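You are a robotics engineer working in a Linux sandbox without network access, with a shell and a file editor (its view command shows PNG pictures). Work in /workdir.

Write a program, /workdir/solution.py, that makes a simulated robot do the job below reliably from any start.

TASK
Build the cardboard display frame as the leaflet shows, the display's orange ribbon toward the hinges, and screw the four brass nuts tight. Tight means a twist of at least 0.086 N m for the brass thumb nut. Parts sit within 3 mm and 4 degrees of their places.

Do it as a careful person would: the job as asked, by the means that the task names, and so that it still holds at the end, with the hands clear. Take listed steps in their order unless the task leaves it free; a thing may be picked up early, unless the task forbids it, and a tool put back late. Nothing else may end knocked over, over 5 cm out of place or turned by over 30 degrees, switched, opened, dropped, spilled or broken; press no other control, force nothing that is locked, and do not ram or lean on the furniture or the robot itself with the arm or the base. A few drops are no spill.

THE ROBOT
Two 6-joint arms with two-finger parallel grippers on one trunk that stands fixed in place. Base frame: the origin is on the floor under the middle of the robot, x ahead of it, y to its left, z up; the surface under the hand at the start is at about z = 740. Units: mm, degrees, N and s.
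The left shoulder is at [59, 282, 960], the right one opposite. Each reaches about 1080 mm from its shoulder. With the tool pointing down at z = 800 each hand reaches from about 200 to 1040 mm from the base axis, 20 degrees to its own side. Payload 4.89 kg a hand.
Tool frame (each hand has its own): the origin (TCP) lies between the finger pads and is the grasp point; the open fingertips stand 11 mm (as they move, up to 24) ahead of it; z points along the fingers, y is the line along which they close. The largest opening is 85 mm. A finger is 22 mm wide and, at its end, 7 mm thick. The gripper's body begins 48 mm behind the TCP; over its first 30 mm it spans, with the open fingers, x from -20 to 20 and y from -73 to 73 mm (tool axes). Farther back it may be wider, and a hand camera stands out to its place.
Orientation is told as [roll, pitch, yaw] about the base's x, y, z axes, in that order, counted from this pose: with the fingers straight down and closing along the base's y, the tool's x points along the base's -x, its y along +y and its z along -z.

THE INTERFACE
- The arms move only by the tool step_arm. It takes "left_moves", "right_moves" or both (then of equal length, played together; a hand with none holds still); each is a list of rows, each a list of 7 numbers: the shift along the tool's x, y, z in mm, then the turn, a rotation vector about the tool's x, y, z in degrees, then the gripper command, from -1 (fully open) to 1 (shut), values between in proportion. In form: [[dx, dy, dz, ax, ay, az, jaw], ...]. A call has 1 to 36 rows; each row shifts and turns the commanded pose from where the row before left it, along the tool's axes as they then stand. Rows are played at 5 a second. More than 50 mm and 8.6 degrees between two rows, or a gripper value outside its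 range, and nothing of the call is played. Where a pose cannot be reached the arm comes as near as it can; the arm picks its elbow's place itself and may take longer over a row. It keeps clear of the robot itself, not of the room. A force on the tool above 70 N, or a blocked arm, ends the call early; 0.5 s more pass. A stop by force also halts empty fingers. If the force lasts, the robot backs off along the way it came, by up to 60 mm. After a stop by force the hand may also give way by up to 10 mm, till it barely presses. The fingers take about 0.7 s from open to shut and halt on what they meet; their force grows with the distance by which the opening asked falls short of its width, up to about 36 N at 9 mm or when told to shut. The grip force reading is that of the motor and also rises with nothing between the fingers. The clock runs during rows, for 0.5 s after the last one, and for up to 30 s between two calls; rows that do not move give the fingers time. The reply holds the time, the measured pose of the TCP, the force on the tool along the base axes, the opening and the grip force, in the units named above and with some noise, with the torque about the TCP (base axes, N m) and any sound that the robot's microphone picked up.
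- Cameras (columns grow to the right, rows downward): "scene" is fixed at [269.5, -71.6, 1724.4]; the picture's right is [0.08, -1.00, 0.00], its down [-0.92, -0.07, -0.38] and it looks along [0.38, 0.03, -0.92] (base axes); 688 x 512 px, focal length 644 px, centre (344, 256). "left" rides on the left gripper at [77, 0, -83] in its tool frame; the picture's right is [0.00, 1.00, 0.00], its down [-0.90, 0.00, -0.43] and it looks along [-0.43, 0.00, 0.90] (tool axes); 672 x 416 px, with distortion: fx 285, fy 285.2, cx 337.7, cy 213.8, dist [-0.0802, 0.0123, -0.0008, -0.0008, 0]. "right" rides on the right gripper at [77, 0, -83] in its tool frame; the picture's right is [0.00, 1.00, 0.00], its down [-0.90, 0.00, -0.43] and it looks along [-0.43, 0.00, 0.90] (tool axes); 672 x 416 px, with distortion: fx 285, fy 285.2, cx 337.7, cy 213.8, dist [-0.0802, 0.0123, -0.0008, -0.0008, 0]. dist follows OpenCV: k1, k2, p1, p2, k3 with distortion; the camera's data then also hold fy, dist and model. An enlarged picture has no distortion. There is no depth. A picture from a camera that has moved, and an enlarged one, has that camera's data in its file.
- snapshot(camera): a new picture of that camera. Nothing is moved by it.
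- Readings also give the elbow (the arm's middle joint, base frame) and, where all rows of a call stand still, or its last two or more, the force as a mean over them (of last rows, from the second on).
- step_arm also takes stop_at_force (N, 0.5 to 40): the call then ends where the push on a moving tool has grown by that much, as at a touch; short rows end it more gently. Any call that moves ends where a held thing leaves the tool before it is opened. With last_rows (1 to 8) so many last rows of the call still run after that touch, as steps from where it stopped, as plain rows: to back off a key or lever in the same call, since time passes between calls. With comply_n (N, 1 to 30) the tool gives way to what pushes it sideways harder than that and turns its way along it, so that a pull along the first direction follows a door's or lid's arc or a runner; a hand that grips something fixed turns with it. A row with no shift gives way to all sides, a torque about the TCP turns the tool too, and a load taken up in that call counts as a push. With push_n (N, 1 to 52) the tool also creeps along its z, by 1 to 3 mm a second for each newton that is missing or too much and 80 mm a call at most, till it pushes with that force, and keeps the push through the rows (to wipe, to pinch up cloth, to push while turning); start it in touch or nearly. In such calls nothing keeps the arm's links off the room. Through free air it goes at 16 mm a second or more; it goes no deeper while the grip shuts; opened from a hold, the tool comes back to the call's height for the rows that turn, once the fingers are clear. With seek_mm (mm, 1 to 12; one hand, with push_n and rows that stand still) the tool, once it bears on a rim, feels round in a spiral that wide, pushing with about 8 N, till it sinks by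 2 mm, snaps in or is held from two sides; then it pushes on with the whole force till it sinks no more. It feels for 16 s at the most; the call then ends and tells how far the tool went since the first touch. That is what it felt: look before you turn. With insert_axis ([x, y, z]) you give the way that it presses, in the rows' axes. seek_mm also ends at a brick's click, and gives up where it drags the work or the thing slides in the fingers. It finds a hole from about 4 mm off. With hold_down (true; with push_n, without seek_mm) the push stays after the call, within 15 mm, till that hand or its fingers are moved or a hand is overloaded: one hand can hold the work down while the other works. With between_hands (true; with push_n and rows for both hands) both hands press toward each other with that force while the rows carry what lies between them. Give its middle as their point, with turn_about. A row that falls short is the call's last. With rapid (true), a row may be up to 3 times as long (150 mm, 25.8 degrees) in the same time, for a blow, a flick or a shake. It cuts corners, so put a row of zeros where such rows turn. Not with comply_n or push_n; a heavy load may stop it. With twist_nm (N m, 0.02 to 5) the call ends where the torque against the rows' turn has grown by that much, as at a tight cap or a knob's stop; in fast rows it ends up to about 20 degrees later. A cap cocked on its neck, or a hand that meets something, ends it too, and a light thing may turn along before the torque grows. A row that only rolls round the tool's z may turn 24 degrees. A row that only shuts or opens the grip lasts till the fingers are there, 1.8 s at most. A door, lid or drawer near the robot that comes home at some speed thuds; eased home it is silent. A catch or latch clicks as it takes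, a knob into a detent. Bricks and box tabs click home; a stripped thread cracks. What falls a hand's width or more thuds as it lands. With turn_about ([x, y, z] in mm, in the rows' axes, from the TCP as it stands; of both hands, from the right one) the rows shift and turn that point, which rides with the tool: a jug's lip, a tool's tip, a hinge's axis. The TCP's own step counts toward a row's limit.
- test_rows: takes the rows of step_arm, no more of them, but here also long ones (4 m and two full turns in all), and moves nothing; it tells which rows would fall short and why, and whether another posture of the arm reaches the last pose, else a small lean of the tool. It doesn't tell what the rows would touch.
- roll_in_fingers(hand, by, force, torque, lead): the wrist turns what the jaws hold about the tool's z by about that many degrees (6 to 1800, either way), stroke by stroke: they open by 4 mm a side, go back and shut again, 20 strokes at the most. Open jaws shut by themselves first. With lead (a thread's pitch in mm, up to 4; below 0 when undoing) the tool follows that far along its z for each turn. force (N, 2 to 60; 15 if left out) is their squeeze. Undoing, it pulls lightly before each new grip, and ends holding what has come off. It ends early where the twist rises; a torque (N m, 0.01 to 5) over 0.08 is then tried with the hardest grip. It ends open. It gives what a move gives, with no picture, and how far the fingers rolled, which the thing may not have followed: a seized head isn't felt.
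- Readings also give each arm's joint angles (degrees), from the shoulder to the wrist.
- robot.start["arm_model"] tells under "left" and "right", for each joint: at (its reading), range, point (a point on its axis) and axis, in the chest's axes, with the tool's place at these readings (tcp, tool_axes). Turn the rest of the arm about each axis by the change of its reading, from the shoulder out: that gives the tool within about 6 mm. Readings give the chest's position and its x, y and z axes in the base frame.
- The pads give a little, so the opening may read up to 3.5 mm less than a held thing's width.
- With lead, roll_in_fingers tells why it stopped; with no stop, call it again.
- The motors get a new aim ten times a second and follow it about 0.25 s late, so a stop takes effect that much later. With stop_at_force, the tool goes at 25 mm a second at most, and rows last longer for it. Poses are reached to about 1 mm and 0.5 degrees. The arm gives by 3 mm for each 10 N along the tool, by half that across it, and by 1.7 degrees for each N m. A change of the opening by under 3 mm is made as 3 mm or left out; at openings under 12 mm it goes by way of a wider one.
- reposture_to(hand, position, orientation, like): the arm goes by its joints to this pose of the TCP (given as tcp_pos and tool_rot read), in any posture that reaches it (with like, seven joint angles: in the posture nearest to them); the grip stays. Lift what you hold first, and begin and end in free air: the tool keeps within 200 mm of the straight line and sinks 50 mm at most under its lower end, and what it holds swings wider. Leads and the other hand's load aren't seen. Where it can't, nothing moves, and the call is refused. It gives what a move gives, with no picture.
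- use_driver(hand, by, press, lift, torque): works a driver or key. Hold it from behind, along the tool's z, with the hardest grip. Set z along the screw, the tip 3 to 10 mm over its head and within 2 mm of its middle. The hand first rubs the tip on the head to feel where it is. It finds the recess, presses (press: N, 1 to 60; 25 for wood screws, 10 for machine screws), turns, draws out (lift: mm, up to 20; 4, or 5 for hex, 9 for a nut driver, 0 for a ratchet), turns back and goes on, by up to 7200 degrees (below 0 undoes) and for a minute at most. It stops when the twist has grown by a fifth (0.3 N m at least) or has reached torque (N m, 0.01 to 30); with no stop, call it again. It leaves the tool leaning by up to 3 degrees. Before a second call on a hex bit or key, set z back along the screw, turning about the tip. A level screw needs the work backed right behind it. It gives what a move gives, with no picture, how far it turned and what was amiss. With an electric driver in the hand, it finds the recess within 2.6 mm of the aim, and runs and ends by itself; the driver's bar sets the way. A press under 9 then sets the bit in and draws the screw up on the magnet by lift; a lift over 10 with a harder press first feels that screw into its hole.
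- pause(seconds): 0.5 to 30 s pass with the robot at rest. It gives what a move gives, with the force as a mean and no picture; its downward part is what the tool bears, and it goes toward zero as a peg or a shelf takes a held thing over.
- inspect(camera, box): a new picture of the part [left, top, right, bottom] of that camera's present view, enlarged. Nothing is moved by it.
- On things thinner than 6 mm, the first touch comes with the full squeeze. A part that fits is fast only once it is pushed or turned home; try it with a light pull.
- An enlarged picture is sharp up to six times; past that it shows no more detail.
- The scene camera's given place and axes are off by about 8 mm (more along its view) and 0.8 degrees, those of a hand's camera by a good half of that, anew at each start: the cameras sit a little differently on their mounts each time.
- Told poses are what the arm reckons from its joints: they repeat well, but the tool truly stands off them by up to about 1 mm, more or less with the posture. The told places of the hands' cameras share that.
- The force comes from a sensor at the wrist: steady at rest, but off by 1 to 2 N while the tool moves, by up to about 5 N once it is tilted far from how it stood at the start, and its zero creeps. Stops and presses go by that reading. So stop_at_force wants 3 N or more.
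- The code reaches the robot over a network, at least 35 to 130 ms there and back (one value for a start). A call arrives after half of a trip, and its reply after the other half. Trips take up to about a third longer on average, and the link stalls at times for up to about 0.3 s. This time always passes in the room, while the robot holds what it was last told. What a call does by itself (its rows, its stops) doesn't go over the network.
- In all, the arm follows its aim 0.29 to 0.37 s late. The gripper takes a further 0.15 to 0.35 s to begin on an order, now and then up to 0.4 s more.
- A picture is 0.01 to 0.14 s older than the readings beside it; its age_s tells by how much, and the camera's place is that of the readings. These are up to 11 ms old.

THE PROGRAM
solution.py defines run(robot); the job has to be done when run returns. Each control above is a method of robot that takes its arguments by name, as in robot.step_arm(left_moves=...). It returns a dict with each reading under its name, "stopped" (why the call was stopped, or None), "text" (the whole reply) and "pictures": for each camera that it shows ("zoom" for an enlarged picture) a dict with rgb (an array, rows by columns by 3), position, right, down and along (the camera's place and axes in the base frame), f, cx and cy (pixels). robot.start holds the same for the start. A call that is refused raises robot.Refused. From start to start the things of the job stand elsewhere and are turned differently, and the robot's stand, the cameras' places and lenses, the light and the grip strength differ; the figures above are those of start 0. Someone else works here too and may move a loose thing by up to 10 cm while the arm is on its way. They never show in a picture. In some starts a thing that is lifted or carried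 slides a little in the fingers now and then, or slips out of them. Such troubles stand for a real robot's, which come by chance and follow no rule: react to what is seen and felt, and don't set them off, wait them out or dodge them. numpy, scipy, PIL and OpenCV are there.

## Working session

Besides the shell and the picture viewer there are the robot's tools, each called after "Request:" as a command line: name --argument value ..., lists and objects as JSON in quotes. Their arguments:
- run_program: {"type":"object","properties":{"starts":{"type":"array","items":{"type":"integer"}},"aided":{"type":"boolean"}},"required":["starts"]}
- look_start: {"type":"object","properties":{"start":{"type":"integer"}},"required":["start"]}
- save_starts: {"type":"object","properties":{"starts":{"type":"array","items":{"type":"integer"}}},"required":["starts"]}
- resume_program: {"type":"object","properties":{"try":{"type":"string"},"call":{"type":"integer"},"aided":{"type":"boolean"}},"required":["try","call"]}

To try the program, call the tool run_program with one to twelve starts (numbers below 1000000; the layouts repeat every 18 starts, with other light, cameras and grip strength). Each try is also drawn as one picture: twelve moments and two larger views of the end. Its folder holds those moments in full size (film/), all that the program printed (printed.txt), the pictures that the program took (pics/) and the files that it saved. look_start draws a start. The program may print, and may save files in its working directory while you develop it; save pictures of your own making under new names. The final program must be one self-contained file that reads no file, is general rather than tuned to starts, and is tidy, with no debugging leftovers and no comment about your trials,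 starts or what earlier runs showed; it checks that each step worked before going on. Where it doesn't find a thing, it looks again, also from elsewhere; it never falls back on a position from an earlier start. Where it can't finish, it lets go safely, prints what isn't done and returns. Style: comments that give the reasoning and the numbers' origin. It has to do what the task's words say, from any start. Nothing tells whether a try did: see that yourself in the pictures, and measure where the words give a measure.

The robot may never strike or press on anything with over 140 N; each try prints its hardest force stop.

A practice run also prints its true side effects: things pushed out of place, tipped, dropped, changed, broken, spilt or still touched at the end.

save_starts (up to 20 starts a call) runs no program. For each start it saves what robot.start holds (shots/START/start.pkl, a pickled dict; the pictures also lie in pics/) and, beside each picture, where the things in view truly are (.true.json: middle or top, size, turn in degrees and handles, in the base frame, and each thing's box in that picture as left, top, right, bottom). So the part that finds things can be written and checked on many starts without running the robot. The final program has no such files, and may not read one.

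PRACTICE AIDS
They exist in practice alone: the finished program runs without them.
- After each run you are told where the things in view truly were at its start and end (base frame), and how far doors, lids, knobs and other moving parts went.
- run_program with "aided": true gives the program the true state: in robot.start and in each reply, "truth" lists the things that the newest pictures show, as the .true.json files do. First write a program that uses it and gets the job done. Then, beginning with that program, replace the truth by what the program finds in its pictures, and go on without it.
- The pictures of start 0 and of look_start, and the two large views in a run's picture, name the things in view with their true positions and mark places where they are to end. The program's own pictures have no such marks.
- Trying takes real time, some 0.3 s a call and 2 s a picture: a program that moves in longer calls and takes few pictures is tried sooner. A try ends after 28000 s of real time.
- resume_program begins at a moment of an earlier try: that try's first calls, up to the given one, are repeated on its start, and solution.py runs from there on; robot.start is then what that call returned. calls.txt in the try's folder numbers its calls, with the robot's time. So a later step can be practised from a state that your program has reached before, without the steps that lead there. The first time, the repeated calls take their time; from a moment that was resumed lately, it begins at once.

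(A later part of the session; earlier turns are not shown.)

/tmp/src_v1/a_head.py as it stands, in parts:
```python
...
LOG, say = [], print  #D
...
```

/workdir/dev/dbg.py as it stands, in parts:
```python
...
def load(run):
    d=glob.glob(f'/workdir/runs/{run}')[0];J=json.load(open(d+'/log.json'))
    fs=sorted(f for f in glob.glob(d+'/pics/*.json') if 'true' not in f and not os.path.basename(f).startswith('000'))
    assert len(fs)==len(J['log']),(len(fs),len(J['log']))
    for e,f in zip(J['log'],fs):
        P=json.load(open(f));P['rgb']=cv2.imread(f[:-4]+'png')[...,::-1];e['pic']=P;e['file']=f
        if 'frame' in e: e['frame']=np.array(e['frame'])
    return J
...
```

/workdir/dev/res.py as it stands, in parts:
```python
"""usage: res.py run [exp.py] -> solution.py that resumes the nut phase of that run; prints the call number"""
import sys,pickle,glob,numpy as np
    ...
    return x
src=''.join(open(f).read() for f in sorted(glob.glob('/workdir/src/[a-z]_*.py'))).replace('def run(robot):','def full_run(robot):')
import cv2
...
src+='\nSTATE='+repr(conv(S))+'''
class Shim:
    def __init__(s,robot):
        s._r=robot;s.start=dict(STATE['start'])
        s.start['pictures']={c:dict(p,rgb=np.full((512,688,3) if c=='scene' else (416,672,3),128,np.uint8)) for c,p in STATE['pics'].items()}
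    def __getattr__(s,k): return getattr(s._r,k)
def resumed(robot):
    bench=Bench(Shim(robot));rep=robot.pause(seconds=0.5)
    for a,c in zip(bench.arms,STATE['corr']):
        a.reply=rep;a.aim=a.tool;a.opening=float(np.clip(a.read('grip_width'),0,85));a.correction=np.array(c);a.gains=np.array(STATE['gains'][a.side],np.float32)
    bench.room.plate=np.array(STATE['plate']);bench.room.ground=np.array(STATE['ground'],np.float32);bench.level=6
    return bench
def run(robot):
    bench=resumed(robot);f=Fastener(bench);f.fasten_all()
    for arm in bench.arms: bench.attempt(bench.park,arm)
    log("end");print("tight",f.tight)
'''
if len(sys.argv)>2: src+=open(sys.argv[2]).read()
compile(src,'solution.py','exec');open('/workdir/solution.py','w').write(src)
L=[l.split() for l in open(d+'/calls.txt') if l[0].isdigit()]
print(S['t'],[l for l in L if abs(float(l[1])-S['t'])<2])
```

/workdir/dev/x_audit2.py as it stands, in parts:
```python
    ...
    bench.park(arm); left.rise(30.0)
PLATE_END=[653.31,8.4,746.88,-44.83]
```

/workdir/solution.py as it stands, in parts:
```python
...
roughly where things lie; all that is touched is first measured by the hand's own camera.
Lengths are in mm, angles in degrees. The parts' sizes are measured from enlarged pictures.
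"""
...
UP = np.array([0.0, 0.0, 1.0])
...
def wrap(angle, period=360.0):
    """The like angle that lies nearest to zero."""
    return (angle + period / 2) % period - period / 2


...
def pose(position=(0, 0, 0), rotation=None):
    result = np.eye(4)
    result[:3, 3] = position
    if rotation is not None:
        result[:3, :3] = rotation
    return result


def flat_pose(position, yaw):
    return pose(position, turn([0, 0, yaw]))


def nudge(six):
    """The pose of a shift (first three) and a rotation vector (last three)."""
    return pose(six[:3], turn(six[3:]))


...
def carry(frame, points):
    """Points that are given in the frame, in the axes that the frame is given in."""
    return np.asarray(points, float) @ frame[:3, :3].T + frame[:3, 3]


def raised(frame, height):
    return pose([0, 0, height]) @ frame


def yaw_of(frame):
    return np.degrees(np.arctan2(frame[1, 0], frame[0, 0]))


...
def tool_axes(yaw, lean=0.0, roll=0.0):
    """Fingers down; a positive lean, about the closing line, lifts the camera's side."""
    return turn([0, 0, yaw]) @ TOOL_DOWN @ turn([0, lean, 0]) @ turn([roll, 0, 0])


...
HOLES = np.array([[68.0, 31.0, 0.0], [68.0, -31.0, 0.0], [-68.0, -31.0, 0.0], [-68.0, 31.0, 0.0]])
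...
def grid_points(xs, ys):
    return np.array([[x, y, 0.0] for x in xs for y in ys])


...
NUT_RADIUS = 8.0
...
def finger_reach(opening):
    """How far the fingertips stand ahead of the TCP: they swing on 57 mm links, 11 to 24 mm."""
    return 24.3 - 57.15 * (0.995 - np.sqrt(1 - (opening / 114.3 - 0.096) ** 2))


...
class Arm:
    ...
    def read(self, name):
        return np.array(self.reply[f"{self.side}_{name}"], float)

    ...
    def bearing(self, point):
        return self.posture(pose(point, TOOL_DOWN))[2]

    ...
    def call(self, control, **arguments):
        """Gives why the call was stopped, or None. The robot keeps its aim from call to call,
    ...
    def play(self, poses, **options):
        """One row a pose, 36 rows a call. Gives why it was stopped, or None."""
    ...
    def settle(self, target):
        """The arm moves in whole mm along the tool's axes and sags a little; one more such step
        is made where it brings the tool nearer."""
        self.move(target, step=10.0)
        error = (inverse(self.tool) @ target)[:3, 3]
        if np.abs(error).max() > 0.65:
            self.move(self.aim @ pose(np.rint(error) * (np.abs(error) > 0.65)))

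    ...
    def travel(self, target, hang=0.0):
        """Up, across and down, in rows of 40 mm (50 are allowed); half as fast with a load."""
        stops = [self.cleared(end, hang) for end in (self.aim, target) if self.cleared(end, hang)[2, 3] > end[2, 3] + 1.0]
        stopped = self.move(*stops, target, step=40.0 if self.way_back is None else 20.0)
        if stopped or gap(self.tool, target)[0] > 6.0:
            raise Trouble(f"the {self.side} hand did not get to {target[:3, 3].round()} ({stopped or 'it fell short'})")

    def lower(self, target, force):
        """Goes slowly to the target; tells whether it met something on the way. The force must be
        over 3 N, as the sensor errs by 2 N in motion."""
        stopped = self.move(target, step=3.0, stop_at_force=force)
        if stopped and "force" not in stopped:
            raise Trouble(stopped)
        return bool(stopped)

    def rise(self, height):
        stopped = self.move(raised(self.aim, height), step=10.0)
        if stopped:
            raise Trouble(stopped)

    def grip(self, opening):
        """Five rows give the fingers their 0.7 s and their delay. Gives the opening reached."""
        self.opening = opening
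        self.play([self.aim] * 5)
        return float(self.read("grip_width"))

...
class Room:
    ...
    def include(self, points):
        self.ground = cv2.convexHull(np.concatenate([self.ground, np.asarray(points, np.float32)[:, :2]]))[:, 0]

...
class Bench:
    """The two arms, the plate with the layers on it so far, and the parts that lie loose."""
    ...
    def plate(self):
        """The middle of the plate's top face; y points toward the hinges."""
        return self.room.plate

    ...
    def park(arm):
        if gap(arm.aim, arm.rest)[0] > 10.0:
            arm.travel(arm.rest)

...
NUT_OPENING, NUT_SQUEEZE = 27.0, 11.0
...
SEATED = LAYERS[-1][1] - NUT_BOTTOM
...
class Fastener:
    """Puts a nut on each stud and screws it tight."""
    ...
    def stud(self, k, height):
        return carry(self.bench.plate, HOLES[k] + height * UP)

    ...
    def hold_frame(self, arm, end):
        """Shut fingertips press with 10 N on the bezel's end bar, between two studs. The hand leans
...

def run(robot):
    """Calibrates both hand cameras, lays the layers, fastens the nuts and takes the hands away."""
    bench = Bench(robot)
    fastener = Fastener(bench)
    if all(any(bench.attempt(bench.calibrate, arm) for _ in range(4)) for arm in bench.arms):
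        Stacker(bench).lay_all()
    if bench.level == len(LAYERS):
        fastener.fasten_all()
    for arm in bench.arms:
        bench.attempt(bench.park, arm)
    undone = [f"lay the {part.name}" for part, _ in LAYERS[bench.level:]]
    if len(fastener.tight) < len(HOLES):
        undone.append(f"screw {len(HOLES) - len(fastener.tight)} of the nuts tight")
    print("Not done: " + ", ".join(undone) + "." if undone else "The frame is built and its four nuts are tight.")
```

```bash
cd /workdir; cat > dev/mk_audit3.py <<'EOF'
import sys,pickle,glob,numpy as np
S0=pickle.load(open(f'/workdir/shots/{sys.argv[1]}/start.pkl','rb'))
def conv(x):
    if isinstance(x,dict): return {k:conv(v) for k,v in x.items() if k not in('rgb','text','truth')}
    if isinstance(x,np.ndarray): return x.tolist()
    if isinstance(x,(list,tuple)): return [conv(v) for v in x]
    if isinstance(x,np.generic): return x.item()
    return x
S=dict(start={k:v for k,v in S0.items() if k!='pictures'},pics=S0['pictures'])
src=''.join(open(f).read() for f in sorted(glob.glob('/workdir/src/[a-z]_*.py'))).replace('def run(robot):','def full_run(robot):')
src+='\nSTATE='+repr(conv(S))+'\nPLATE_END='+sys.argv[2]+'''
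class Shim:
    def __init__(s,robot):
        s._r=robot;s.start=dict(STATE['start'])
        s.start['pictures']={c:dict(p,rgb=np.full((512,688,3) if c=='scene' else (416,672,3),128,np.uint8)) for c,p in STATE['pics'].items()}
    def __getattr__(s,k): return getattr(s._r,k)
def nut_truth(robot,cam,xy):
    for c in (cam,"scene"):
        T=robot.snapshot(camera=c).get("truth",[]); T=T["things"] if isinstance(T,dict) else T
        for t in T:
            if "nut" in t["name"] and np.linalg.norm(np.array(t["centre"][:2])-xy)<15: return t
def run(robot):
    bench=Bench(Shim(robot));rep=robot.pause(seconds=0.5)
    for a in bench.arms:
        a.reply=rep;a.aim=a.tool;a.opening=float(np.clip(a.read('grip_width'),0,85))
    bench.room.plate=flat_pose(PLATE_END[:3],PLATE_END[3]);bench.level=6;bench.room.stack_height=42.0
    bench.room.include(carry(bench.plate,grid_points((-280,280),(-60,110))))
    f=Fastener(bench)
    left,right=bench.arms
    right_end = 1 if bench.plate[1, 0] < 0 else -1
    for arm, holder, end in ((right, left, right_end), (left, right, -right_end)):
        f.hold_frame(holder,-end)
        for k in [k for k in range(4) if HOLES[k,0]*end>0]:
            p=f.stud(k,SEATED)
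            arm.opening=NUT_OPENING
            axes=tool_axes(arm.bearing(p)+60.0)
            arm.travel(pose(p+60*UP,axes))
            t=nut_truth(robot,arm.side,p[:2]); say(k,t)
            tool=pose(np.array([*t["centre"][:2],p[2]+0.8])+(finger_reach(2*NUT_RADIUS)-3.5)*UP,axes)
            arm.travel(raised(tool,15.0)); arm.lower(tool,4.0); arm.settle(tool)
            arm.call("pause",seconds=1.0); zero=arm.read("wrist_torque")[2]
            def ang():
                t=nut_truth(robot,arm.side,p[:2]); return t and t["yaw"]
            say("nut",k,"before",ang()); y0=yaw_of(arm.tool)
            for nm in (0.06,0.08,0.09,0.10,0.11,0.12,0.14):
                arm.grip(NUT_OPENING); arm.grip(0.0); arm.call("pause",seconds=1.0); before=arm.read("wrist_torque")[2]-zero
                arm.aim=arm.tool
                st=arm.play([arm.aim@nudge([0,0,0,0,0,1.5*(j+1)]) for j in range(14)],twist_nm=nm)
                say("  nm",nm,"stopped" if st else "free   ","hand %.1f"%wrap(yaw_of(arm.tool)-y0),"nut",ang(),"tz %.2f -> %.2f"%(before,arm.read("wrist_torque")[2]-zero),"grip",arm.read("grip_force"))
            arm.grip(NUT_OPENING); arm.rise(25.0)
        bench.park(arm); holder.rise(30.0); bench.park(holder)
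'''
compile(src,'solution.py','exec');open('/workdir/solution.py','w').write(src)
EOF
python dev/mk_audit3.py 1035 "[686.0,135.5,746.5,-41.0]"; tail -3 solution.py
```

```text
                say("  nm",nm,"stopped" if st else "free   ","hand %.1f"%wrap(yaw_of(arm.tool)-y0),"nut",ang(),"tz %.2f -> %.2f"%(before,arm.read("wrist_torque")[2]-zero),"grip",arm.read("grip_force"))
            arm.grip(NUT_OPENING); arm.rise(25.0)
        bench.park(arm); holder.rise(30.0); bench.park(holder)
```

Request:
resume_program --try "067_start1035" --call 792 --aided true

```text
start 1035: the program ran to its end; ended at 1574 s after 190 calls; force stops 0; side effects: none; picture: runs/069_start1035/film.png
truly, at the start (base frame, mm): oak back plate middle [693.0, 137.0, 756.0], turned -36.0 degrees; brown spacer sheet middle [457.0, 163.0, 754.0], turned -44.0 degrees; brown spacer sheet middle [854.0, 38.0, 754.0], turned -44.0 degrees; white frame sheet middle [780.0, -43.0, 754.0], turned -45.0 degrees; white frame sheet middle [535.0, 241.0, 754.0], turned -44.0 degrees; green bezel sheet middle [692.0, 305.0, 753.0], turned -42.0 degrees; display panel middle [773.0, 224.0, 747.0], turned -39.0 degrees; brass thumb nut middle [663.0, -36.0, 746.0], turned 137.0 degrees; brass thumb nut middle [695.0, -81.0, 746.0], turned 115.0 degrees; brass thumb nut middle [613.0, -28.0, 746.0], turned -48.0 degrees; brass thumb nut middle [545.0, 30.0, 746.0], turned 164.0 degrees; sheet rest middle [535.0, 241.0, 746.0], turned -45.0 degrees; frame leaflet middle [963.0, 307.0, 873.0], turned -54.0 degrees; peg strip middle [622.0, 64.0, 747.0], turned -45.0 degrees; sheet rest middle [817.0, -3.0, 746.0], turned -43.0 degrees
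truly, at the end (base frame, mm): oak back plate middle [690.0, 140.0, 756.0], turned -44.0 degrees; brown spacer sheet middle [685.0, 135.0, 749.0], turned -44.0 degrees; brown spacer sheet middle [685.0, 135.0, 752.0], turned -44.0 degrees; white frame sheet middle [685.0, 135.0, 756.0], turned -44.0 degrees; white frame sheet middle [685.0, 135.0, 759.0], turned -44.0 degrees; green bezel sheet middle [684.0, 135.0, 763.0], turned -44.0 degrees; display panel middle [685.0, 136.0, 754.0], turned -44.0 degrees; brass thumb nut middle [755.0, 110.0, 771.0], turned -115.0 degrees; brass thumb nut middle [657.0, 204.0, 771.0], turned -135.0 degrees; brass thumb nut middle [614.0, 160.0, 771.0], turned 84.0 degrees; brass thumb nut middle [712.0, 65.0, 771.0], turned -70.0 degrees; sheet rest middle [537.0, 242.0, 746.0], turned -45.0 degrees
truly, parts that move: mailer left inner wall turns from 90 (shut) to 0 (open) degrees: 0 at the start, 0 to 0 on the way, 0 at the end; mailer left wall top turns from 90 (shut) to 0 (open) degrees: 0 at the start, 0 to 0 on the way, 0 at the end
e': 'brass thumb nut', 'centre': [757.0, 114.0, 771.0], 'size': [16.0, 16.0, 12.0], 'yaw': -112.0, 'tilt': 0, 'foot_top_z': [765.0, 777.0]}
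nut 0 before -112.0
  nm 0.06 stopped hand -5.0 nut -112.0 tz -0.01 -> -0.04 grip 19.9
  nm 0.08 stopped hand -6.1 nut -112.0 tz -0.01 -> -0.05 grip 19.7
  nm 0.09 stopped hand -7.1 nut -113.0 tz -0.02 -> -0.03 grip 19.9
  nm 0.1 stopped hand -8.2 nut -113.0 tz 0.00 -> -0.02 grip 20.2
  nm 0.11 stopped hand -8.6 nut -113.0 tz -0.01 -> -0.04 grip 19.8
  nm 0.12 stopped hand -9.6 nut -113.0 tz -0.01 -> -0.04 grip 19.6
  nm 0.14 stopped hand -11.2 nut -114.0 tz 0.00 -> -0.04 grip 19.2
1 {'name': 'brass thumb nut', 'centre': [714.0, 66.0, 771.0], 'size': [16.0, 16.0, 12.0], 'yaw': -61.0, 'tilt': 0, 'foot_top_z': [765.0, 777.0]}
nut 1 before -61.0
  nm 0.06 stopped hand -0.7 nut -61.0 tz -0.01 -> -0.06 grip 20.1
  nm 0.08 stopped hand -13.6 nut -62.0 tz -0.03 -> -0.04 grip 20.0
  nm 0.09 stopped hand -14.7 nut -62.0 tz -0.02 -> -0.05 grip 20.3
  nm 0.1 stopped hand -16.3 nut -62.0 tz -0.03 -> -0.05 grip 20.0
  nm 0.11 free    hand -37.3 nut -67.0 tz 0.03 -> 0.04 grip 19.7
  nm 0.12 stopped hand -53.6 nut -69.0 tz -0.03 -> -0.03 grip 20.5
  nm 0.14 stopped hand -56.5 nut -70.0 tz -0.01 -> -0.05 grip 19.5
2 {'name': 'brass thumb nut', 'centre': [613.0, 158.0, 771.0], 'size': [16.0, 16.0, 12.0], 'yaw': 88.0, 'tilt': 0, 'foot_top_z': [765.0, 777.0]}
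nut 2 before 88.0
  nm 0.06 stopped hand -2.1 nut 88.0 tz -0.01 -> -0.06 grip 19.9
  nm 0.08 stopped hand -4.0 nut 88.0 tz 0.01 -> -0.05 grip 19.5
  nm 0.09 stopped hand -4.9 nut 88.0 tz 0.00 -> -0.06 grip 19.4
  nm 0.1 stopped hand -6.0 nut 88.0 tz 0.00 -> -0.04 grip 19.6
  nm 0.11 stopped hand -6.9 nut 88.0 tz -0.01 -> -0.04 grip 19.7
  nm 0.12 stopped hand -9.2 nut 87.0 tz -0.01 -> -0.02 grip 19.2
  nm 0.14 free    hand -30.0 nut 84.0 tz 0.01 -> 0.05 grip 19.8
3 {'name': 'brass thumb nut', 'centre': [656.0, 203.0, 771.0], 'size': [16.0, 16.0, 12.0], 'yaw': -131.0, 'tilt': 0, 'foot_top_z': [765.0, 777.0]}
nut 3 before -131.0
  nm 0.06 stopped hand -0.3 nut -131.0 tz 0.00 -> -0.05 grip 19.5
  nm 0.08 stopped hand -0.9 nut -131.0 tz 0.01 -> -0.06 grip 19.8
  nm 0.09 stopped hand -1.5 nut -131.0 tz 0.00 -> -0.05 grip 19.9
  nm 0.1 stopped hand -3.2 nut -131.0 tz 0.02 -> -0.04 grip 19.5
  nm 0.11 stopped hand -23.7 nut -134.0 tz 0.01 -> -0.03 grip 20.2
  nm 0.12 stopped hand -24.5 nut -134.0 tz 0.02 -> -0.04 grip 19.6
  nm 0.14 stopped hand -26.6 nut -135.0 tz 0.01 -> -0.01 grip 20.2
```

```bash
cd /workdir; cp dev/final_v2.py solution.py; md5sum solution.py runs/067_start1032/solution.py
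```

```text
622c25fb9455f3ec1d062ffe9057aeed  solution.py
622c25fb9455f3ec1d062ffe9057aeed  runs/067_start1032/solution.py
```

Request:
run_program --starts '[1044,1045,1046,1047,1048,1049]'

```text
start 1044: the program ran to its end; ended at 1010 s after 679 calls; force stops 0; side effects: none; picture: runs/070_start1044/film.png
truly, at the start (base frame, mm): oak back plate middle [609.0, 59.0, 756.0], turned -46.0 degrees; brown spacer sheet middle [417.0, 120.0, 754.0], turned -43.0 degrees; brown spacer sheet middle [837.0, 38.0, 754.0], turned -41.0 degrees; white frame sheet middle [767.0, -47.0, 754.0], turned -42.0 degrees; white frame sheet middle [495.0, 198.0, 754.0], turned -44.0 degrees; green bezel sheet middle [651.0, 231.0, 751.0], turned -35.0 degrees; display panel middle [627.0, -181.0, 747.0], turned 171.0 degrees; brass thumb nut middle [540.0, 353.0, 746.0], turned 153.0 degrees; brass thumb nut middle [526.0, -104.0, 746.0], turned 105.0 degrees; brass thumb nut middle [669.0, -103.0, 746.0], turned -126.0 degrees; brass thumb nut middle [737.0, 123.0, 746.0], turned -85.0 degrees; sheet rest middle [495.0, 198.0, 746.0], turned -45.0 degrees; mailer left inner wall middle [839.0, -237.0, 741.0], turned to 0.0 degrees (shut 90.0, open 0.0); mailer left wall top middle [863.0, -262.0, 741.0], turned to 0.0 degrees (shut 90.0, open 0.0); mailer left front ear middle [833.0, -355.0, 741.0], turned to -0.0 degrees (shut 90.0, open 0.0); mailer left outer wall middle [887.0, -286.0, 741.0], turned to -0.0 degrees (shut 90.0, open 0.0)
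truly, at the end (base frame, mm): oak back plate middle [608.0, 61.0, 756.0], turned -50.0 degrees; brown spacer sheet middle [602.0, 56.0, 752.0], turned -50.0 degrees; brown spacer sheet middle [602.0, 56.0, 749.0], turned -50.0 degrees; white frame sheet middle [602.0, 56.0, 759.0], turned -50.0 degrees; white frame sheet middle [602.0, 56.0, 756.0], turned -50.0 degrees; green bezel sheet middle [602.0, 56.0, 763.0], turned -50.0 degrees; display panel middle [602.0, 56.0, 754.0], turned -49.0 degrees; brass thumb nut middle [623.0, -16.0, 771.0], turned 133.0 degrees; brass thumb nut middle [582.0, 127.0, 771.0], turned -159.0 degrees; brass thumb nut middle [535.0, 87.0, 771.0], turned 2.0 degrees; brass thumb nut middle [670.0, 24.0, 771.0], turned 24.0 degrees; sheet rest middle [495.0, 198.0, 746.0], turned -45.0 degrees
truly, parts that move: mailer left inner wall turns from 90 (shut) to 0 (open) degrees: 0 at the start, 0 to 0 on the way, 0 at the end; mailer left wall top turns from 90 (shut) to 0 (open) degrees: 0 at the start, 0 to 0 on the way, 0 at the end; mailer left front ear turns from 90 (shut) to 0 (open) degrees: -0 at the start, -0 to -0 on the way, -0 at the end; mailer left outer wall turns from 90 (shut) to 0 (open) degrees: -0 at the start, -0 to -0 on the way, -0 at the end
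Noticed: no nut lies where one seemed to be.
The frame is built and its four nuts are tight.

start 1045: the program ran to its end; ended at 1045 s after 656 calls; force stops 0; side effects: none; picture: runs/070_start1045/film.png
truly, at the start (base frame, mm): oak back plate middle [665.0, 36.0, 756.0], turned -28.0 degrees; brown spacer sheet middle [453.0, 85.0, 754.0], turned -44.0 degrees; brown spacer sheet middle [781.0, -123.0, 754.0], turned -39.0 degrees; white frame sheet middle [713.0, -210.0, 754.0], turned -40.0 degrees; white frame sheet middle [530.0, 163.0, 754.0], turned -44.0 degrees; green bezel sheet middle [608.0, 240.0, 754.0], turned -45.0 degrees; display panel middle [855.0, 46.0, 747.0], turned 139.0 degrees; brass thumb nut middle [735.0, 103.0, 746.0], turned 146.0 degrees; brass thumb nut middle [578.0, -82.0, 746.0], turned 42.0 degrees; brass thumb nut middle [521.0, -76.0, 746.0], turned -151.0 degrees; brass thumb nut middle [726.0, 165.0, 746.0], turned -103.0 degrees; sheet rest middle [747.0, -166.0, 746.0], turned -38.0 degrees; door lever middle [679.0, 695.0, 1021.0], turned to -0.0 degrees (shut 0.0, open 40.0); mailer left inner wall middle [874.0, -273.0, 741.0], turned to 0.0 degrees (shut 90.0, open 0.0); mailer left front ear middle [869.0, -390.0, 741.0], turned to -0.0 degrees (shut 90.0, open 0.0); peg strip middle [587.0, -42.0, 747.0], turned -45.0 degrees
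truly, at the end (base frame, mm): oak back plate middle [667.0, 36.0, 756.0], turned -31.0 degrees; brown spacer sheet middle [663.0, 28.0, 752.0], turned -31.0 degrees; brown spacer sheet middle [663.0, 28.0, 749.0], turned -31.0 degrees; white frame sheet middle [663.0, 29.0, 759.0], turned -31.0 degrees; white frame sheet middle [663.0, 28.0, 756.0], turned -31.0 degrees; green bezel sheet middle [663.0, 28.0, 763.0], turned -31.0 degrees; display panel middle [663.0, 28.0, 754.0], turned -31.0 degrees; brass thumb nut middle [737.0, 20.0, 771.0], turned -111.0 degrees; brass thumb nut middle [588.0, 37.0, 771.0], turned 166.0 degrees; brass thumb nut middle [620.0, 91.0, 771.0], turned -43.0 degrees; brass thumb nut middle [705.0, -33.0, 771.0], turned -34.0 degrees; door lever middle [679.0, 695.0, 1021.0], turned to -0.0 degrees (shut 0.0, open 40.0); sheet rest middle [530.0, 163.0, 746.0], turned -45.0 degrees
truly, parts that move: door lever turns from 0 (shut) to 40 (open) degrees: -0 at the start, -0 to -0 on the way, -0 at the end; mailer left inner wall turns from 90 (shut) to 0 (open) degrees: 0 at the start, 0 to 0 on the way, 0 at the end; mailer left front ear turns from 90 (shut) to 0 (open) degrees: -0 at the start, -0 to -0 on the way, -0 at the end; mailer left wall top turns from 90 (shut) to 0 (open) degrees: 0 at the start, 0 to 0 on the way, 0 at the end; mailer left outer wall turns from 90 (shut) to 0 (open) degrees: -0 at the start, -0 to -0 on the way, -0 at the end
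The frame is built and its four nuts are tight.

start 1046: the program ran to its end; ended at 1024 s after 680 calls; force stops 0; side effects: none; picture: runs/070_start1046/film.png
truly, at the start (base frame, mm): oak back plate middle [665.0, -120.0, 756.0], turned -43.0 degrees; brown spacer sheet middle [461.0, -44.0, 754.0], turned -47.0 degrees; brown spacer sheet middle [849.0, -206.0, 754.0], turned -41.0 degrees; white frame sheet middle [778.0, -291.0, 754.0], turned -42.0 degrees; white frame sheet middle [544.0, 28.0, 754.0], turned -48.0 degrees; green bezel sheet middle [627.0, 101.0, 754.0], turned -48.0 degrees; display panel middle [749.0, -6.0, 747.0], turned -19.0 degrees; brass thumb nut middle [634.0, -223.0, 754.0], turned 126.0 degrees; brass thumb nut middle [636.0, -323.0, 746.0], turned -16.0 degrees; brass thumb nut middle [651.0, -287.0, 746.0], turned -31.0 degrees; brass thumb nut middle [491.0, -187.0, 746.0], turned -136.0 degrees; sheet rest middle [544.0, 28.0, 746.0], turned -49.0 degrees; frame leaflet middle [886.0, 104.0, 873.0], turned -47.0 degrees; peg strip middle [575.0, -185.0, 747.0], turned -40.0 degrees; mailer left inner wall middle [874.0, -414.0, 741.0], turned to 0.0 degrees (shut 90.0, open 0.0); mailer left front ear middle [869.0, -532.0, 741.0], turned to -0.0 degrees (shut 90.0, open 0.0)
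truly, at the end (base frame, mm): oak back plate middle [660.0, -137.0, 756.0], turned -56.0 degrees; brown spacer sheet middle [654.0, -142.0, 752.0], turned -55.0 degrees; brown spacer sheet middle [654.0, -142.0, 749.0], turned -55.0 degrees; white frame sheet middle [654.0, -142.0, 759.0], turned -55.0 degrees; white frame sheet middle [654.0, -142.0, 756.0], turned -55.0 degrees; green bezel sheet middle [655.0, -142.0, 763.0], turned -56.0 degrees; display panel middle [654.0, -142.0, 754.0], turned -55.0 degrees; brass thumb nut middle [718.0, -180.0, 771.0], turned -128.0 degrees; brass thumb nut middle [667.0, -216.0, 771.0], turned 160.0 degrees; brass thumb nut middle [590.0, -103.0, 771.0], turned 117.0 degrees; brass thumb nut middle [641.0, -68.0, 771.0], turned -32.0 degrees; door middle [475.0, 758.0, 999.0], turned to 0.0 degrees (shut 0.0, open 100.0); peg strip middle [575.0, -185.0, 747.0], turned -40.0 degrees
truly, parts that move: mailer left inner wall turns from 90 (shut) to 0 (open) degrees: 0 at the start, 0 to 0 on the way, 0 at the end; mailer left front ear turns from 90 (shut) to 0 (open) degrees: -0 at the start, -0 to -0 on the way, -0 at the end; door turns from 0 (shut) to 100 (open) degrees: 0 at the start, 0 to 0 on the way, 0 at the end; mailer left wall top turns from 90 (shut) to 0 (open) degrees: 0 at the start, 0 to 0 on the way, 0 at the end; mailer left outer wall turns from 90 (shut) to 0 (open) degrees: -0 at the start, -0 to -0 on the way, -0 at the end
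The frame is built and its four nuts are tight.

start 1047: the program ran to its end; ended at 1107 s after 711 calls; force stops 0; side effects: none; picture: runs/070_start1047/film.png
truly, at the start (base frame, mm): oak back plate middle [721.0, 32.0, 756.0], turned -43.0 degrees; brown spacer sheet middle [523.0, 85.0, 754.0], turned -44.0 degrees; brown spacer sheet middle [902.0, -60.0, 754.0], turned -46.0 degrees; white frame sheet middle [824.0, -138.0, 754.0], turned -47.0 degrees; white frame sheet middle [601.0, 163.0, 754.0], turned -44.0 degrees; green bezel sheet middle [679.0, 240.0, 754.0], turned -45.0 degrees; display panel middle [797.0, 112.0, 747.0], turned -43.0 degrees; brass thumb nut middle [624.0, -90.0, 746.0], turned -107.0 degrees; brass thumb nut middle [921.0, 59.0, 746.0], turned -93.0 degrees; brass thumb nut middle [697.0, -148.0, 746.0], turned 146.0 degrees; brass thumb nut middle [678.0, -188.0, 746.0], turned -58.0 degrees; sheet rest middle [601.0, 163.0, 746.0], turned -45.0 degrees; peg strip middle [658.0, -42.0, 747.0], turned -45.0 degrees; frame leaflet middle [1000.0, 178.0, 873.0], turned -48.0 degrees
truly, at the end (base frame, mm): oak back plate middle [723.0, 31.0, 756.0], turned -44.0 degrees; brown spacer sheet middle [718.0, 25.0, 749.0], turned -44.0 degrees; brown spacer sheet middle [718.0, 25.0, 752.0], turned -44.0 degrees; white frame sheet middle [718.0, 26.0, 759.0], turned -45.0 degrees; white frame sheet middle [718.0, 26.0, 756.0], turned -45.0 degrees; green bezel sheet middle [717.0, 25.0, 763.0], turned -45.0 degrees; display panel middle [718.0, 26.0, 754.0], turned -44.0 degrees; brass thumb nut middle [647.0, 51.0, 771.0], turned -42.0 degrees; brass thumb nut middle [744.0, -44.0, 771.0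], turned -20.0 degrees; brass thumb nut middle [788.0, 0.0, 771.0], turned -89.0 degrees; brass thumb nut middle [691.0, 95.0, 771.0], turned 38.0 degrees; sheet rest middle [601.0, 163.0, 746.0], turned -45.0 degrees
truly, parts that move: mailer left inner wall turns from 90 (shut) to 0 (open) degrees: 0 at the start, 0 to 0 on the way, 0 at the end; mailer left wall top turns from 90 (shut) to 0 (open) degrees: 0 at the start, 0 to 0 on the way, 0 at the end; mailer left front ear turns from 90 (shut) to 0 (open) degrees: -0 at the start, -0 to -0 on the way, -0 at the end
Noticed: the nut is no longer where it was seen.
The frame is built and its four nuts are tight.

start 1048: the program ran to its end; ended at 1019 s after 665 calls; force stops 0; side effects: none; picture: runs/070_start1048/film.png
truly, at the start (base frame, mm): oak back plate middle [628.0, -64.0, 756.0], turned -44.0 degrees; brown spacer sheet middle [426.0, -8.0, 754.0], turned -47.0 degrees; brown spacer sheet middle [837.0, -128.0, 754.0], turned -41.0 degrees; white frame sheet middle [766.0, -211.0, 754.0], turned -42.0 degrees; white frame sheet middle [509.0, 65.0, 754.0], turned -47.0 degrees; green bezel sheet middle [591.0, 138.0, 754.0], turned -48.0 degrees; display panel middle [725.0, 6.0, 747.0], turned -54.0 degrees; brass thumb nut middle [479.0, -165.0, 746.0], turned -100.0 degrees; brass thumb nut middle [394.0, -105.0, 746.0], turned -57.0 degrees; brass thumb nut middle [712.0, -272.0, 746.0], turned -60.0 degrees; brass thumb nut middle [624.0, -311.0, 746.0], turned -87.0 degrees; peg strip middle [552.0, -148.0, 747.0], turned -45.0 degrees; sheet rest middle [509.0, 65.0, 746.0], turned -48.0 degrees; mailer left inner wall middle [839.0, -379.0, 741.0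], turned to 0.0 degrees (shut 90.0, open 0.0); mailer left front ear middle [833.0, -496.0, 741.0], turned to -0.0 degrees (shut 90.0, open 0.0); frame leaflet middle [826.0, 136.0, 873.0], turned -46.0 degrees
truly, at the end (base frame, mm): oak back plate middle [631.0, -64.0, 756.0], turned -46.0 degrees; brown spacer sheet middle [626.0, -69.0, 749.0], turned -45.0 degrees; brown spacer sheet middle [626.0, -69.0, 752.0], turned -46.0 degrees; white frame sheet middle [625.0, -70.0, 759.0], turned -45.0 degrees; white frame sheet middle [626.0, -69.0, 756.0], turned -45.0 degrees; green bezel sheet middle [625.0, -70.0, 763.0], turned -45.0 degrees; display panel middle [626.0, -69.0, 754.0], turned -46.0 degrees; brass thumb nut middle [695.0, -96.0, 771.0], turned 10.0 degrees; brass thumb nut middle [555.0, -43.0, 771.0], turned 4.0 degrees; brass thumb nut middle [600.0, 1.0, 771.0], turned 45.0 degrees; brass thumb nut middle [651.0, -140.0, 771.0], turned 44.0 degrees; door middle [440.0, 793.0, 999.0], turned to 0.0 degrees (shut 0.0, open 100.0); peg strip middle [552.0, -148.0, 747.0], turned -45.0 degrees
truly, parts that move: mailer left inner wall turns from 90 (shut) to 0 (open) degrees: 0 at the start, 0 to 0 on the way, 0 at the end; mailer left front ear turns from 90 (shut) to 0 (open) degrees: -0 at the start, -0 to -0 on the way, -0 at the end; door turns from 0 (shut) to 100 (open) degrees: 0 at the start, 0 to 0 on the way, 0 at the end; mailer left wall top turns from 90 (shut) to 0 (open) degrees: 0 at the start, 0 to 0 on the way, 0 at the end
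The frame is built and its four nuts are tight.

start 1049: the program ran to its end; ended at 1122 s after 713 calls; force stops 0; side effects: none; picture: runs/070_start1049/film.png
truly, at the start (base frame, mm): oak back plate middle [661.0, 52.0, 756.0], turned -45.0 degrees; brown spacer sheet middle [453.0, 85.0, 754.0], turned -44.0 degrees; brown spacer sheet middle [831.0, -60.0, 754.0], turned -46.0 degrees; white frame sheet middle [753.0, -138.0, 754.0], turned -47.0 degrees; white frame sheet middle [530.0, 163.0, 754.0], turned -44.0 degrees; green bezel sheet middle [608.0, 240.0, 754.0], turned -45.0 degrees; display panel middle [753.0, 109.0, 747.0], turned -36.0 degrees; brass thumb nut middle [369.0, 75.0, 746.0], turned -40.0 degrees; brass thumb nut middle [663.0, -208.0, 746.0], turned -57.0 degrees; brass thumb nut middle [633.0, -114.0, 748.0], turned -98.0 degrees; brass thumb nut middle [914.0, -43.0, 746.0], turned -109.0 degrees; sheet rest middle [530.0, 163.0, 746.0], turned -45.0 degrees; mailer left inner wall middle [874.0, -273.0, 741.0], turned to 0.0 degrees (shut 90.0, open 0.0); sheet rest middle [792.0, -99.0, 746.0], turned -45.0 degrees; mailer left wall top middle [898.0, -297.0, 741.0], turned to 0.0 degrees (shut 90.0, open 0.0); mailer left front ear middle [869.0, -390.0, 741.0], turned to -0.0 degrees (shut 90.0, open 0.0)
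truly, at the end (base frame, mm): oak back plate middle [663.0, 54.0, 756.0], turned -47.0 degrees; brown spacer sheet middle [658.0, 48.0, 749.0], turned -48.0 degrees; brown spacer sheet middle [658.0, 48.0, 752.0], turned -48.0 degrees; white frame sheet middle [658.0, 49.0, 759.0], turned -48.0 degrees; white frame sheet middle [658.0, 49.0, 756.0], turned -48.0 degrees; green bezel sheet middle [658.0, 49.0, 763.0], turned -48.0 degrees; display panel middle [658.0, 48.0, 754.0], turned -48.0 degrees; brass thumb nut middle [726.0, 19.0, 771.0], turned 84.0 degrees; brass thumb nut middle [634.0, 120.0, 771.0], turned 85.0 degrees; brass thumb nut middle [589.0, 78.0, 771.0], turned 9.0 degrees; brass thumb nut middle [681.0, -22.0, 771.0], turned -29.0 degrees; sheet rest middle [530.0, 163.0, 746.0], turned -45.0 degrees
truly, parts that move: mailer left inner wall turns from 90 (shut) to 0 (open) degrees: 0 at the start, 0 to 0 on the way, 0 at the end; mailer left wall top turns from 90 (shut) to 0 (open) degrees: 0 at the start, 0 to 0 on the way, 0 at the end; mailer left front ear turns from 90 (shut) to 0 (open) degrees: -0 at the start, -0 to -0 on the way, -0 at the end; mailer left outer wall turns from 90 (shut) to 0 (open) degrees: -0 at the start, -0 to -0 on the way, -0 at the end; mailer left back ear turns from 90 (shut) to 0 (open) degrees: 0 at the start, 0 to 0 on the way, 0 at the end; mailer left lid wing turns from 90 (shut) to 0 (open) degrees: 0 at the start, 0 to 0 on the way, 0 at the end
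The frame is built and its four nuts are tight.
```

```bash
cd /workdir; grep -c "held thing left" runs/067_*/printed.txt runs/070_*/printed.txt | tr '\n' ' '; md5sum solution.py; python - <<'EOF'
import cv2,glob,numpy as np
ims=[]
for d in sorted(glob.glob('runs/067_*')+glob.glob('runs/070_*')):
    im=cv2.imread(sorted(glob.glob(d+'/film/*.png'))[-1])
    b,g,r=[im[...,i].astype(float) for i in range(3)]
    m=((g>1.1*r)&(g>1.4*b)).astype(np.uint8); m=cv2.morphologyEx(m,cv2.MORPH_CLOSE,np.ones((7,7)))
    n,l,s,c=cv2.connectedComponentsWithStats(m); k=1+np.argmax(s[1:,4]); x,y=c[k].astype(int)
    p=cv2.copyMakeBorder(im,100,100,100,100,cv2.BORDER_CONSTANT)[y+100-55:y+100+55,x+100-75:x+100+75]
    p=cv2.resize(p,(300,220),interpolation=cv2.INTER_CUBIC); cv2.putText(p,d[-4:],(4,18),0,.6,(0,0,255),2); ims.append(p)
cv2.imwrite('view/ends.png',np.vstack([np.hstack(ims[i:i+6]) for i in range(0,18,6)]))
EOF
```

```text
runs/067_start1032/printed.txt:1 runs/067_start1033/printed.txt:0 runs/067_start1034/printed.txt:2 runs/067_start1035/printed.txt:1 runs/067_start1036/printed.txt:0 runs/067_start1037/printed.txt:0 runs/067_start1038/printed.txt:0 runs/067_start1039/printed.txt:0 runs/067_start1040/printed.txt:1 runs/067_start1041/printed.txt:1 runs/067_start1042/printed.txt:0 runs/067_start1043/printed.txt:1 runs/070_start1044/printed.txt:0 runs/070_start1045/printed.txt:0 runs/070_start1046/printed.txt:0 runs/070_start1047/printed.txt:0 runs/070_start1048/printed.txt:0 runs/070_start1049/printed.txt:0 622c25fb9455f3ec1d062ffe9057aeed  solution.py
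```

View /workdir/view/ends.png

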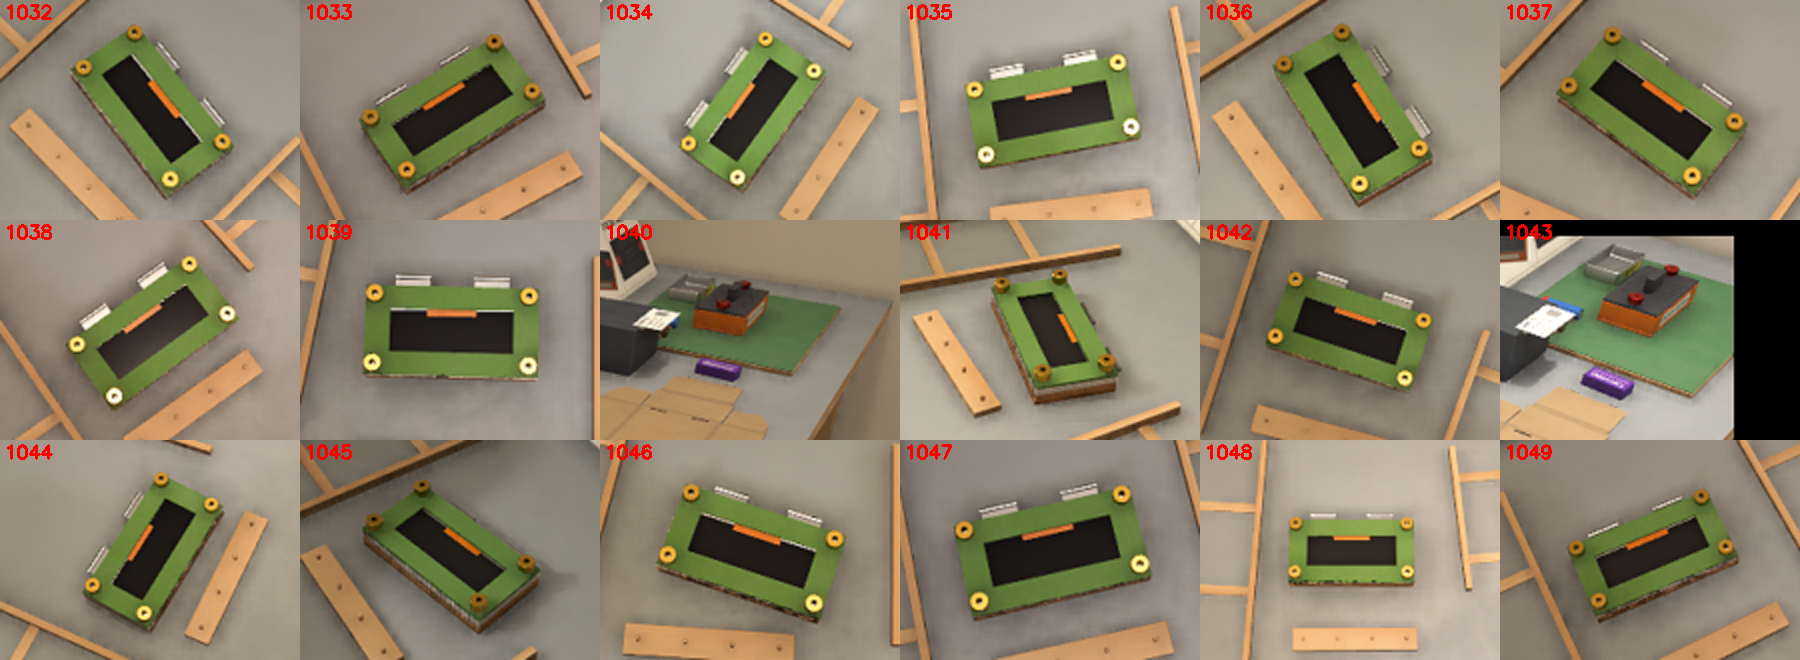

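View /workdir/runs/070_start1046/film.png

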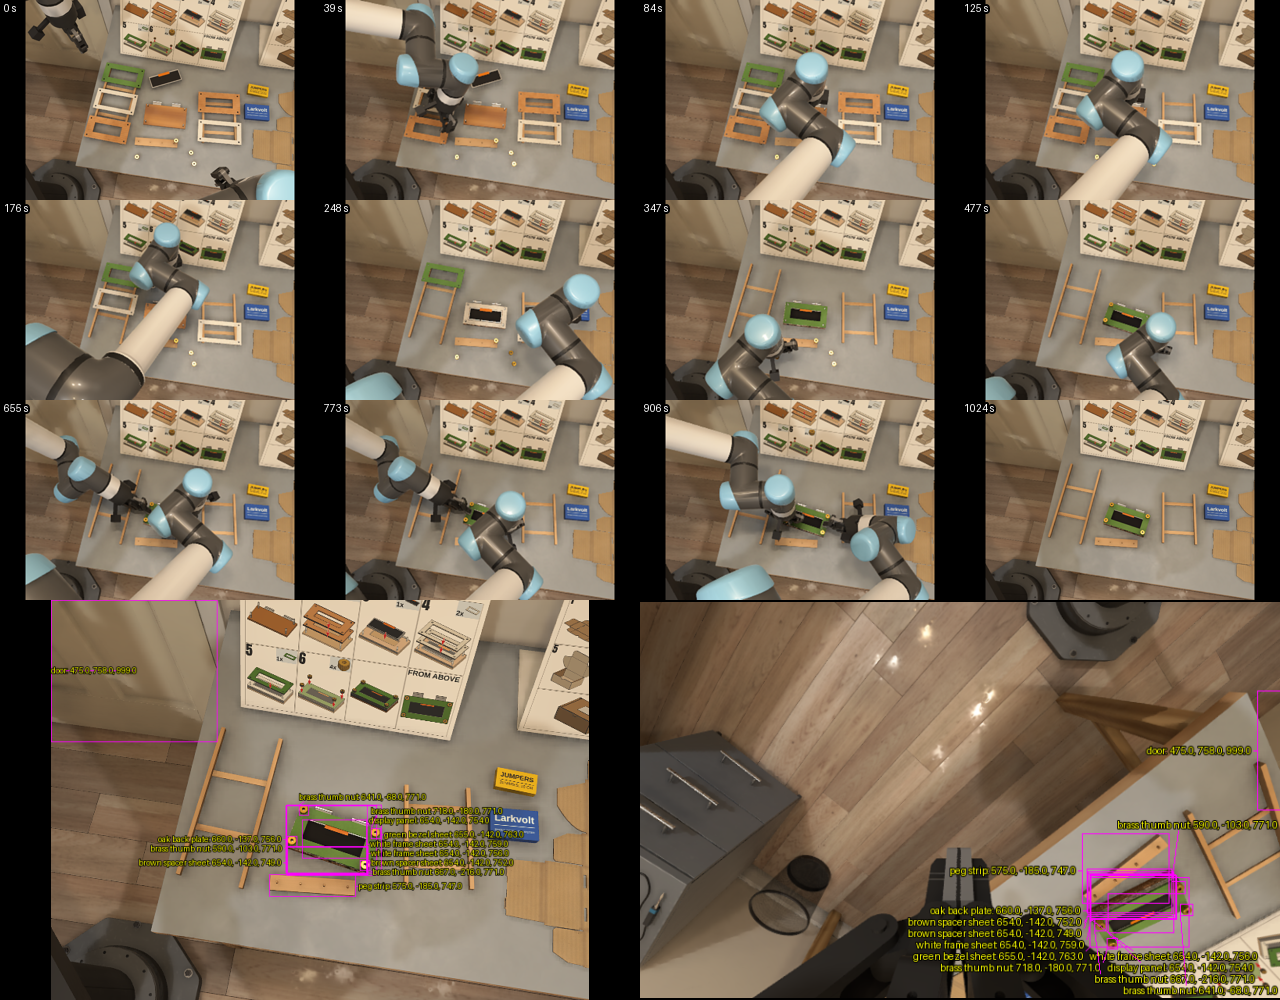

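```bash
cd /workdir; python - <<'EOF'
import cv2,glob,numpy as np
cv2.imwrite('view/ends2.png',np.hstack([cv2.imread(sorted(glob.glob(f'runs/067_start{s}/film/*.png'))[-1]) for s in (1040,1043)]))
EOF
md5sum solution.py dev/final_v2.py
```

```text
622c25fb9455f3ec1d062ffe9057aeed  solution.py
622c25fb9455f3ec1d062ffe9057aeed  dev/final_v2.py
```

View /workdir/view/ends2.png

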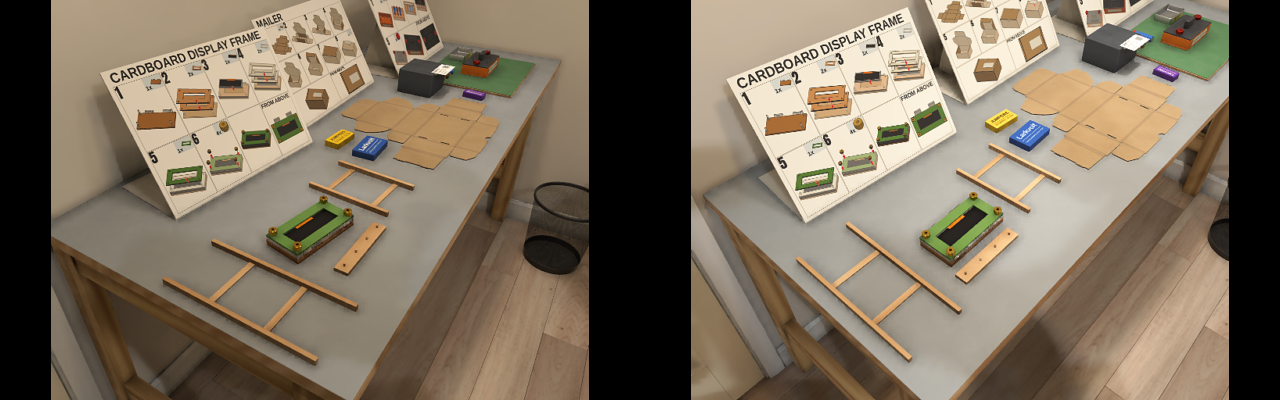

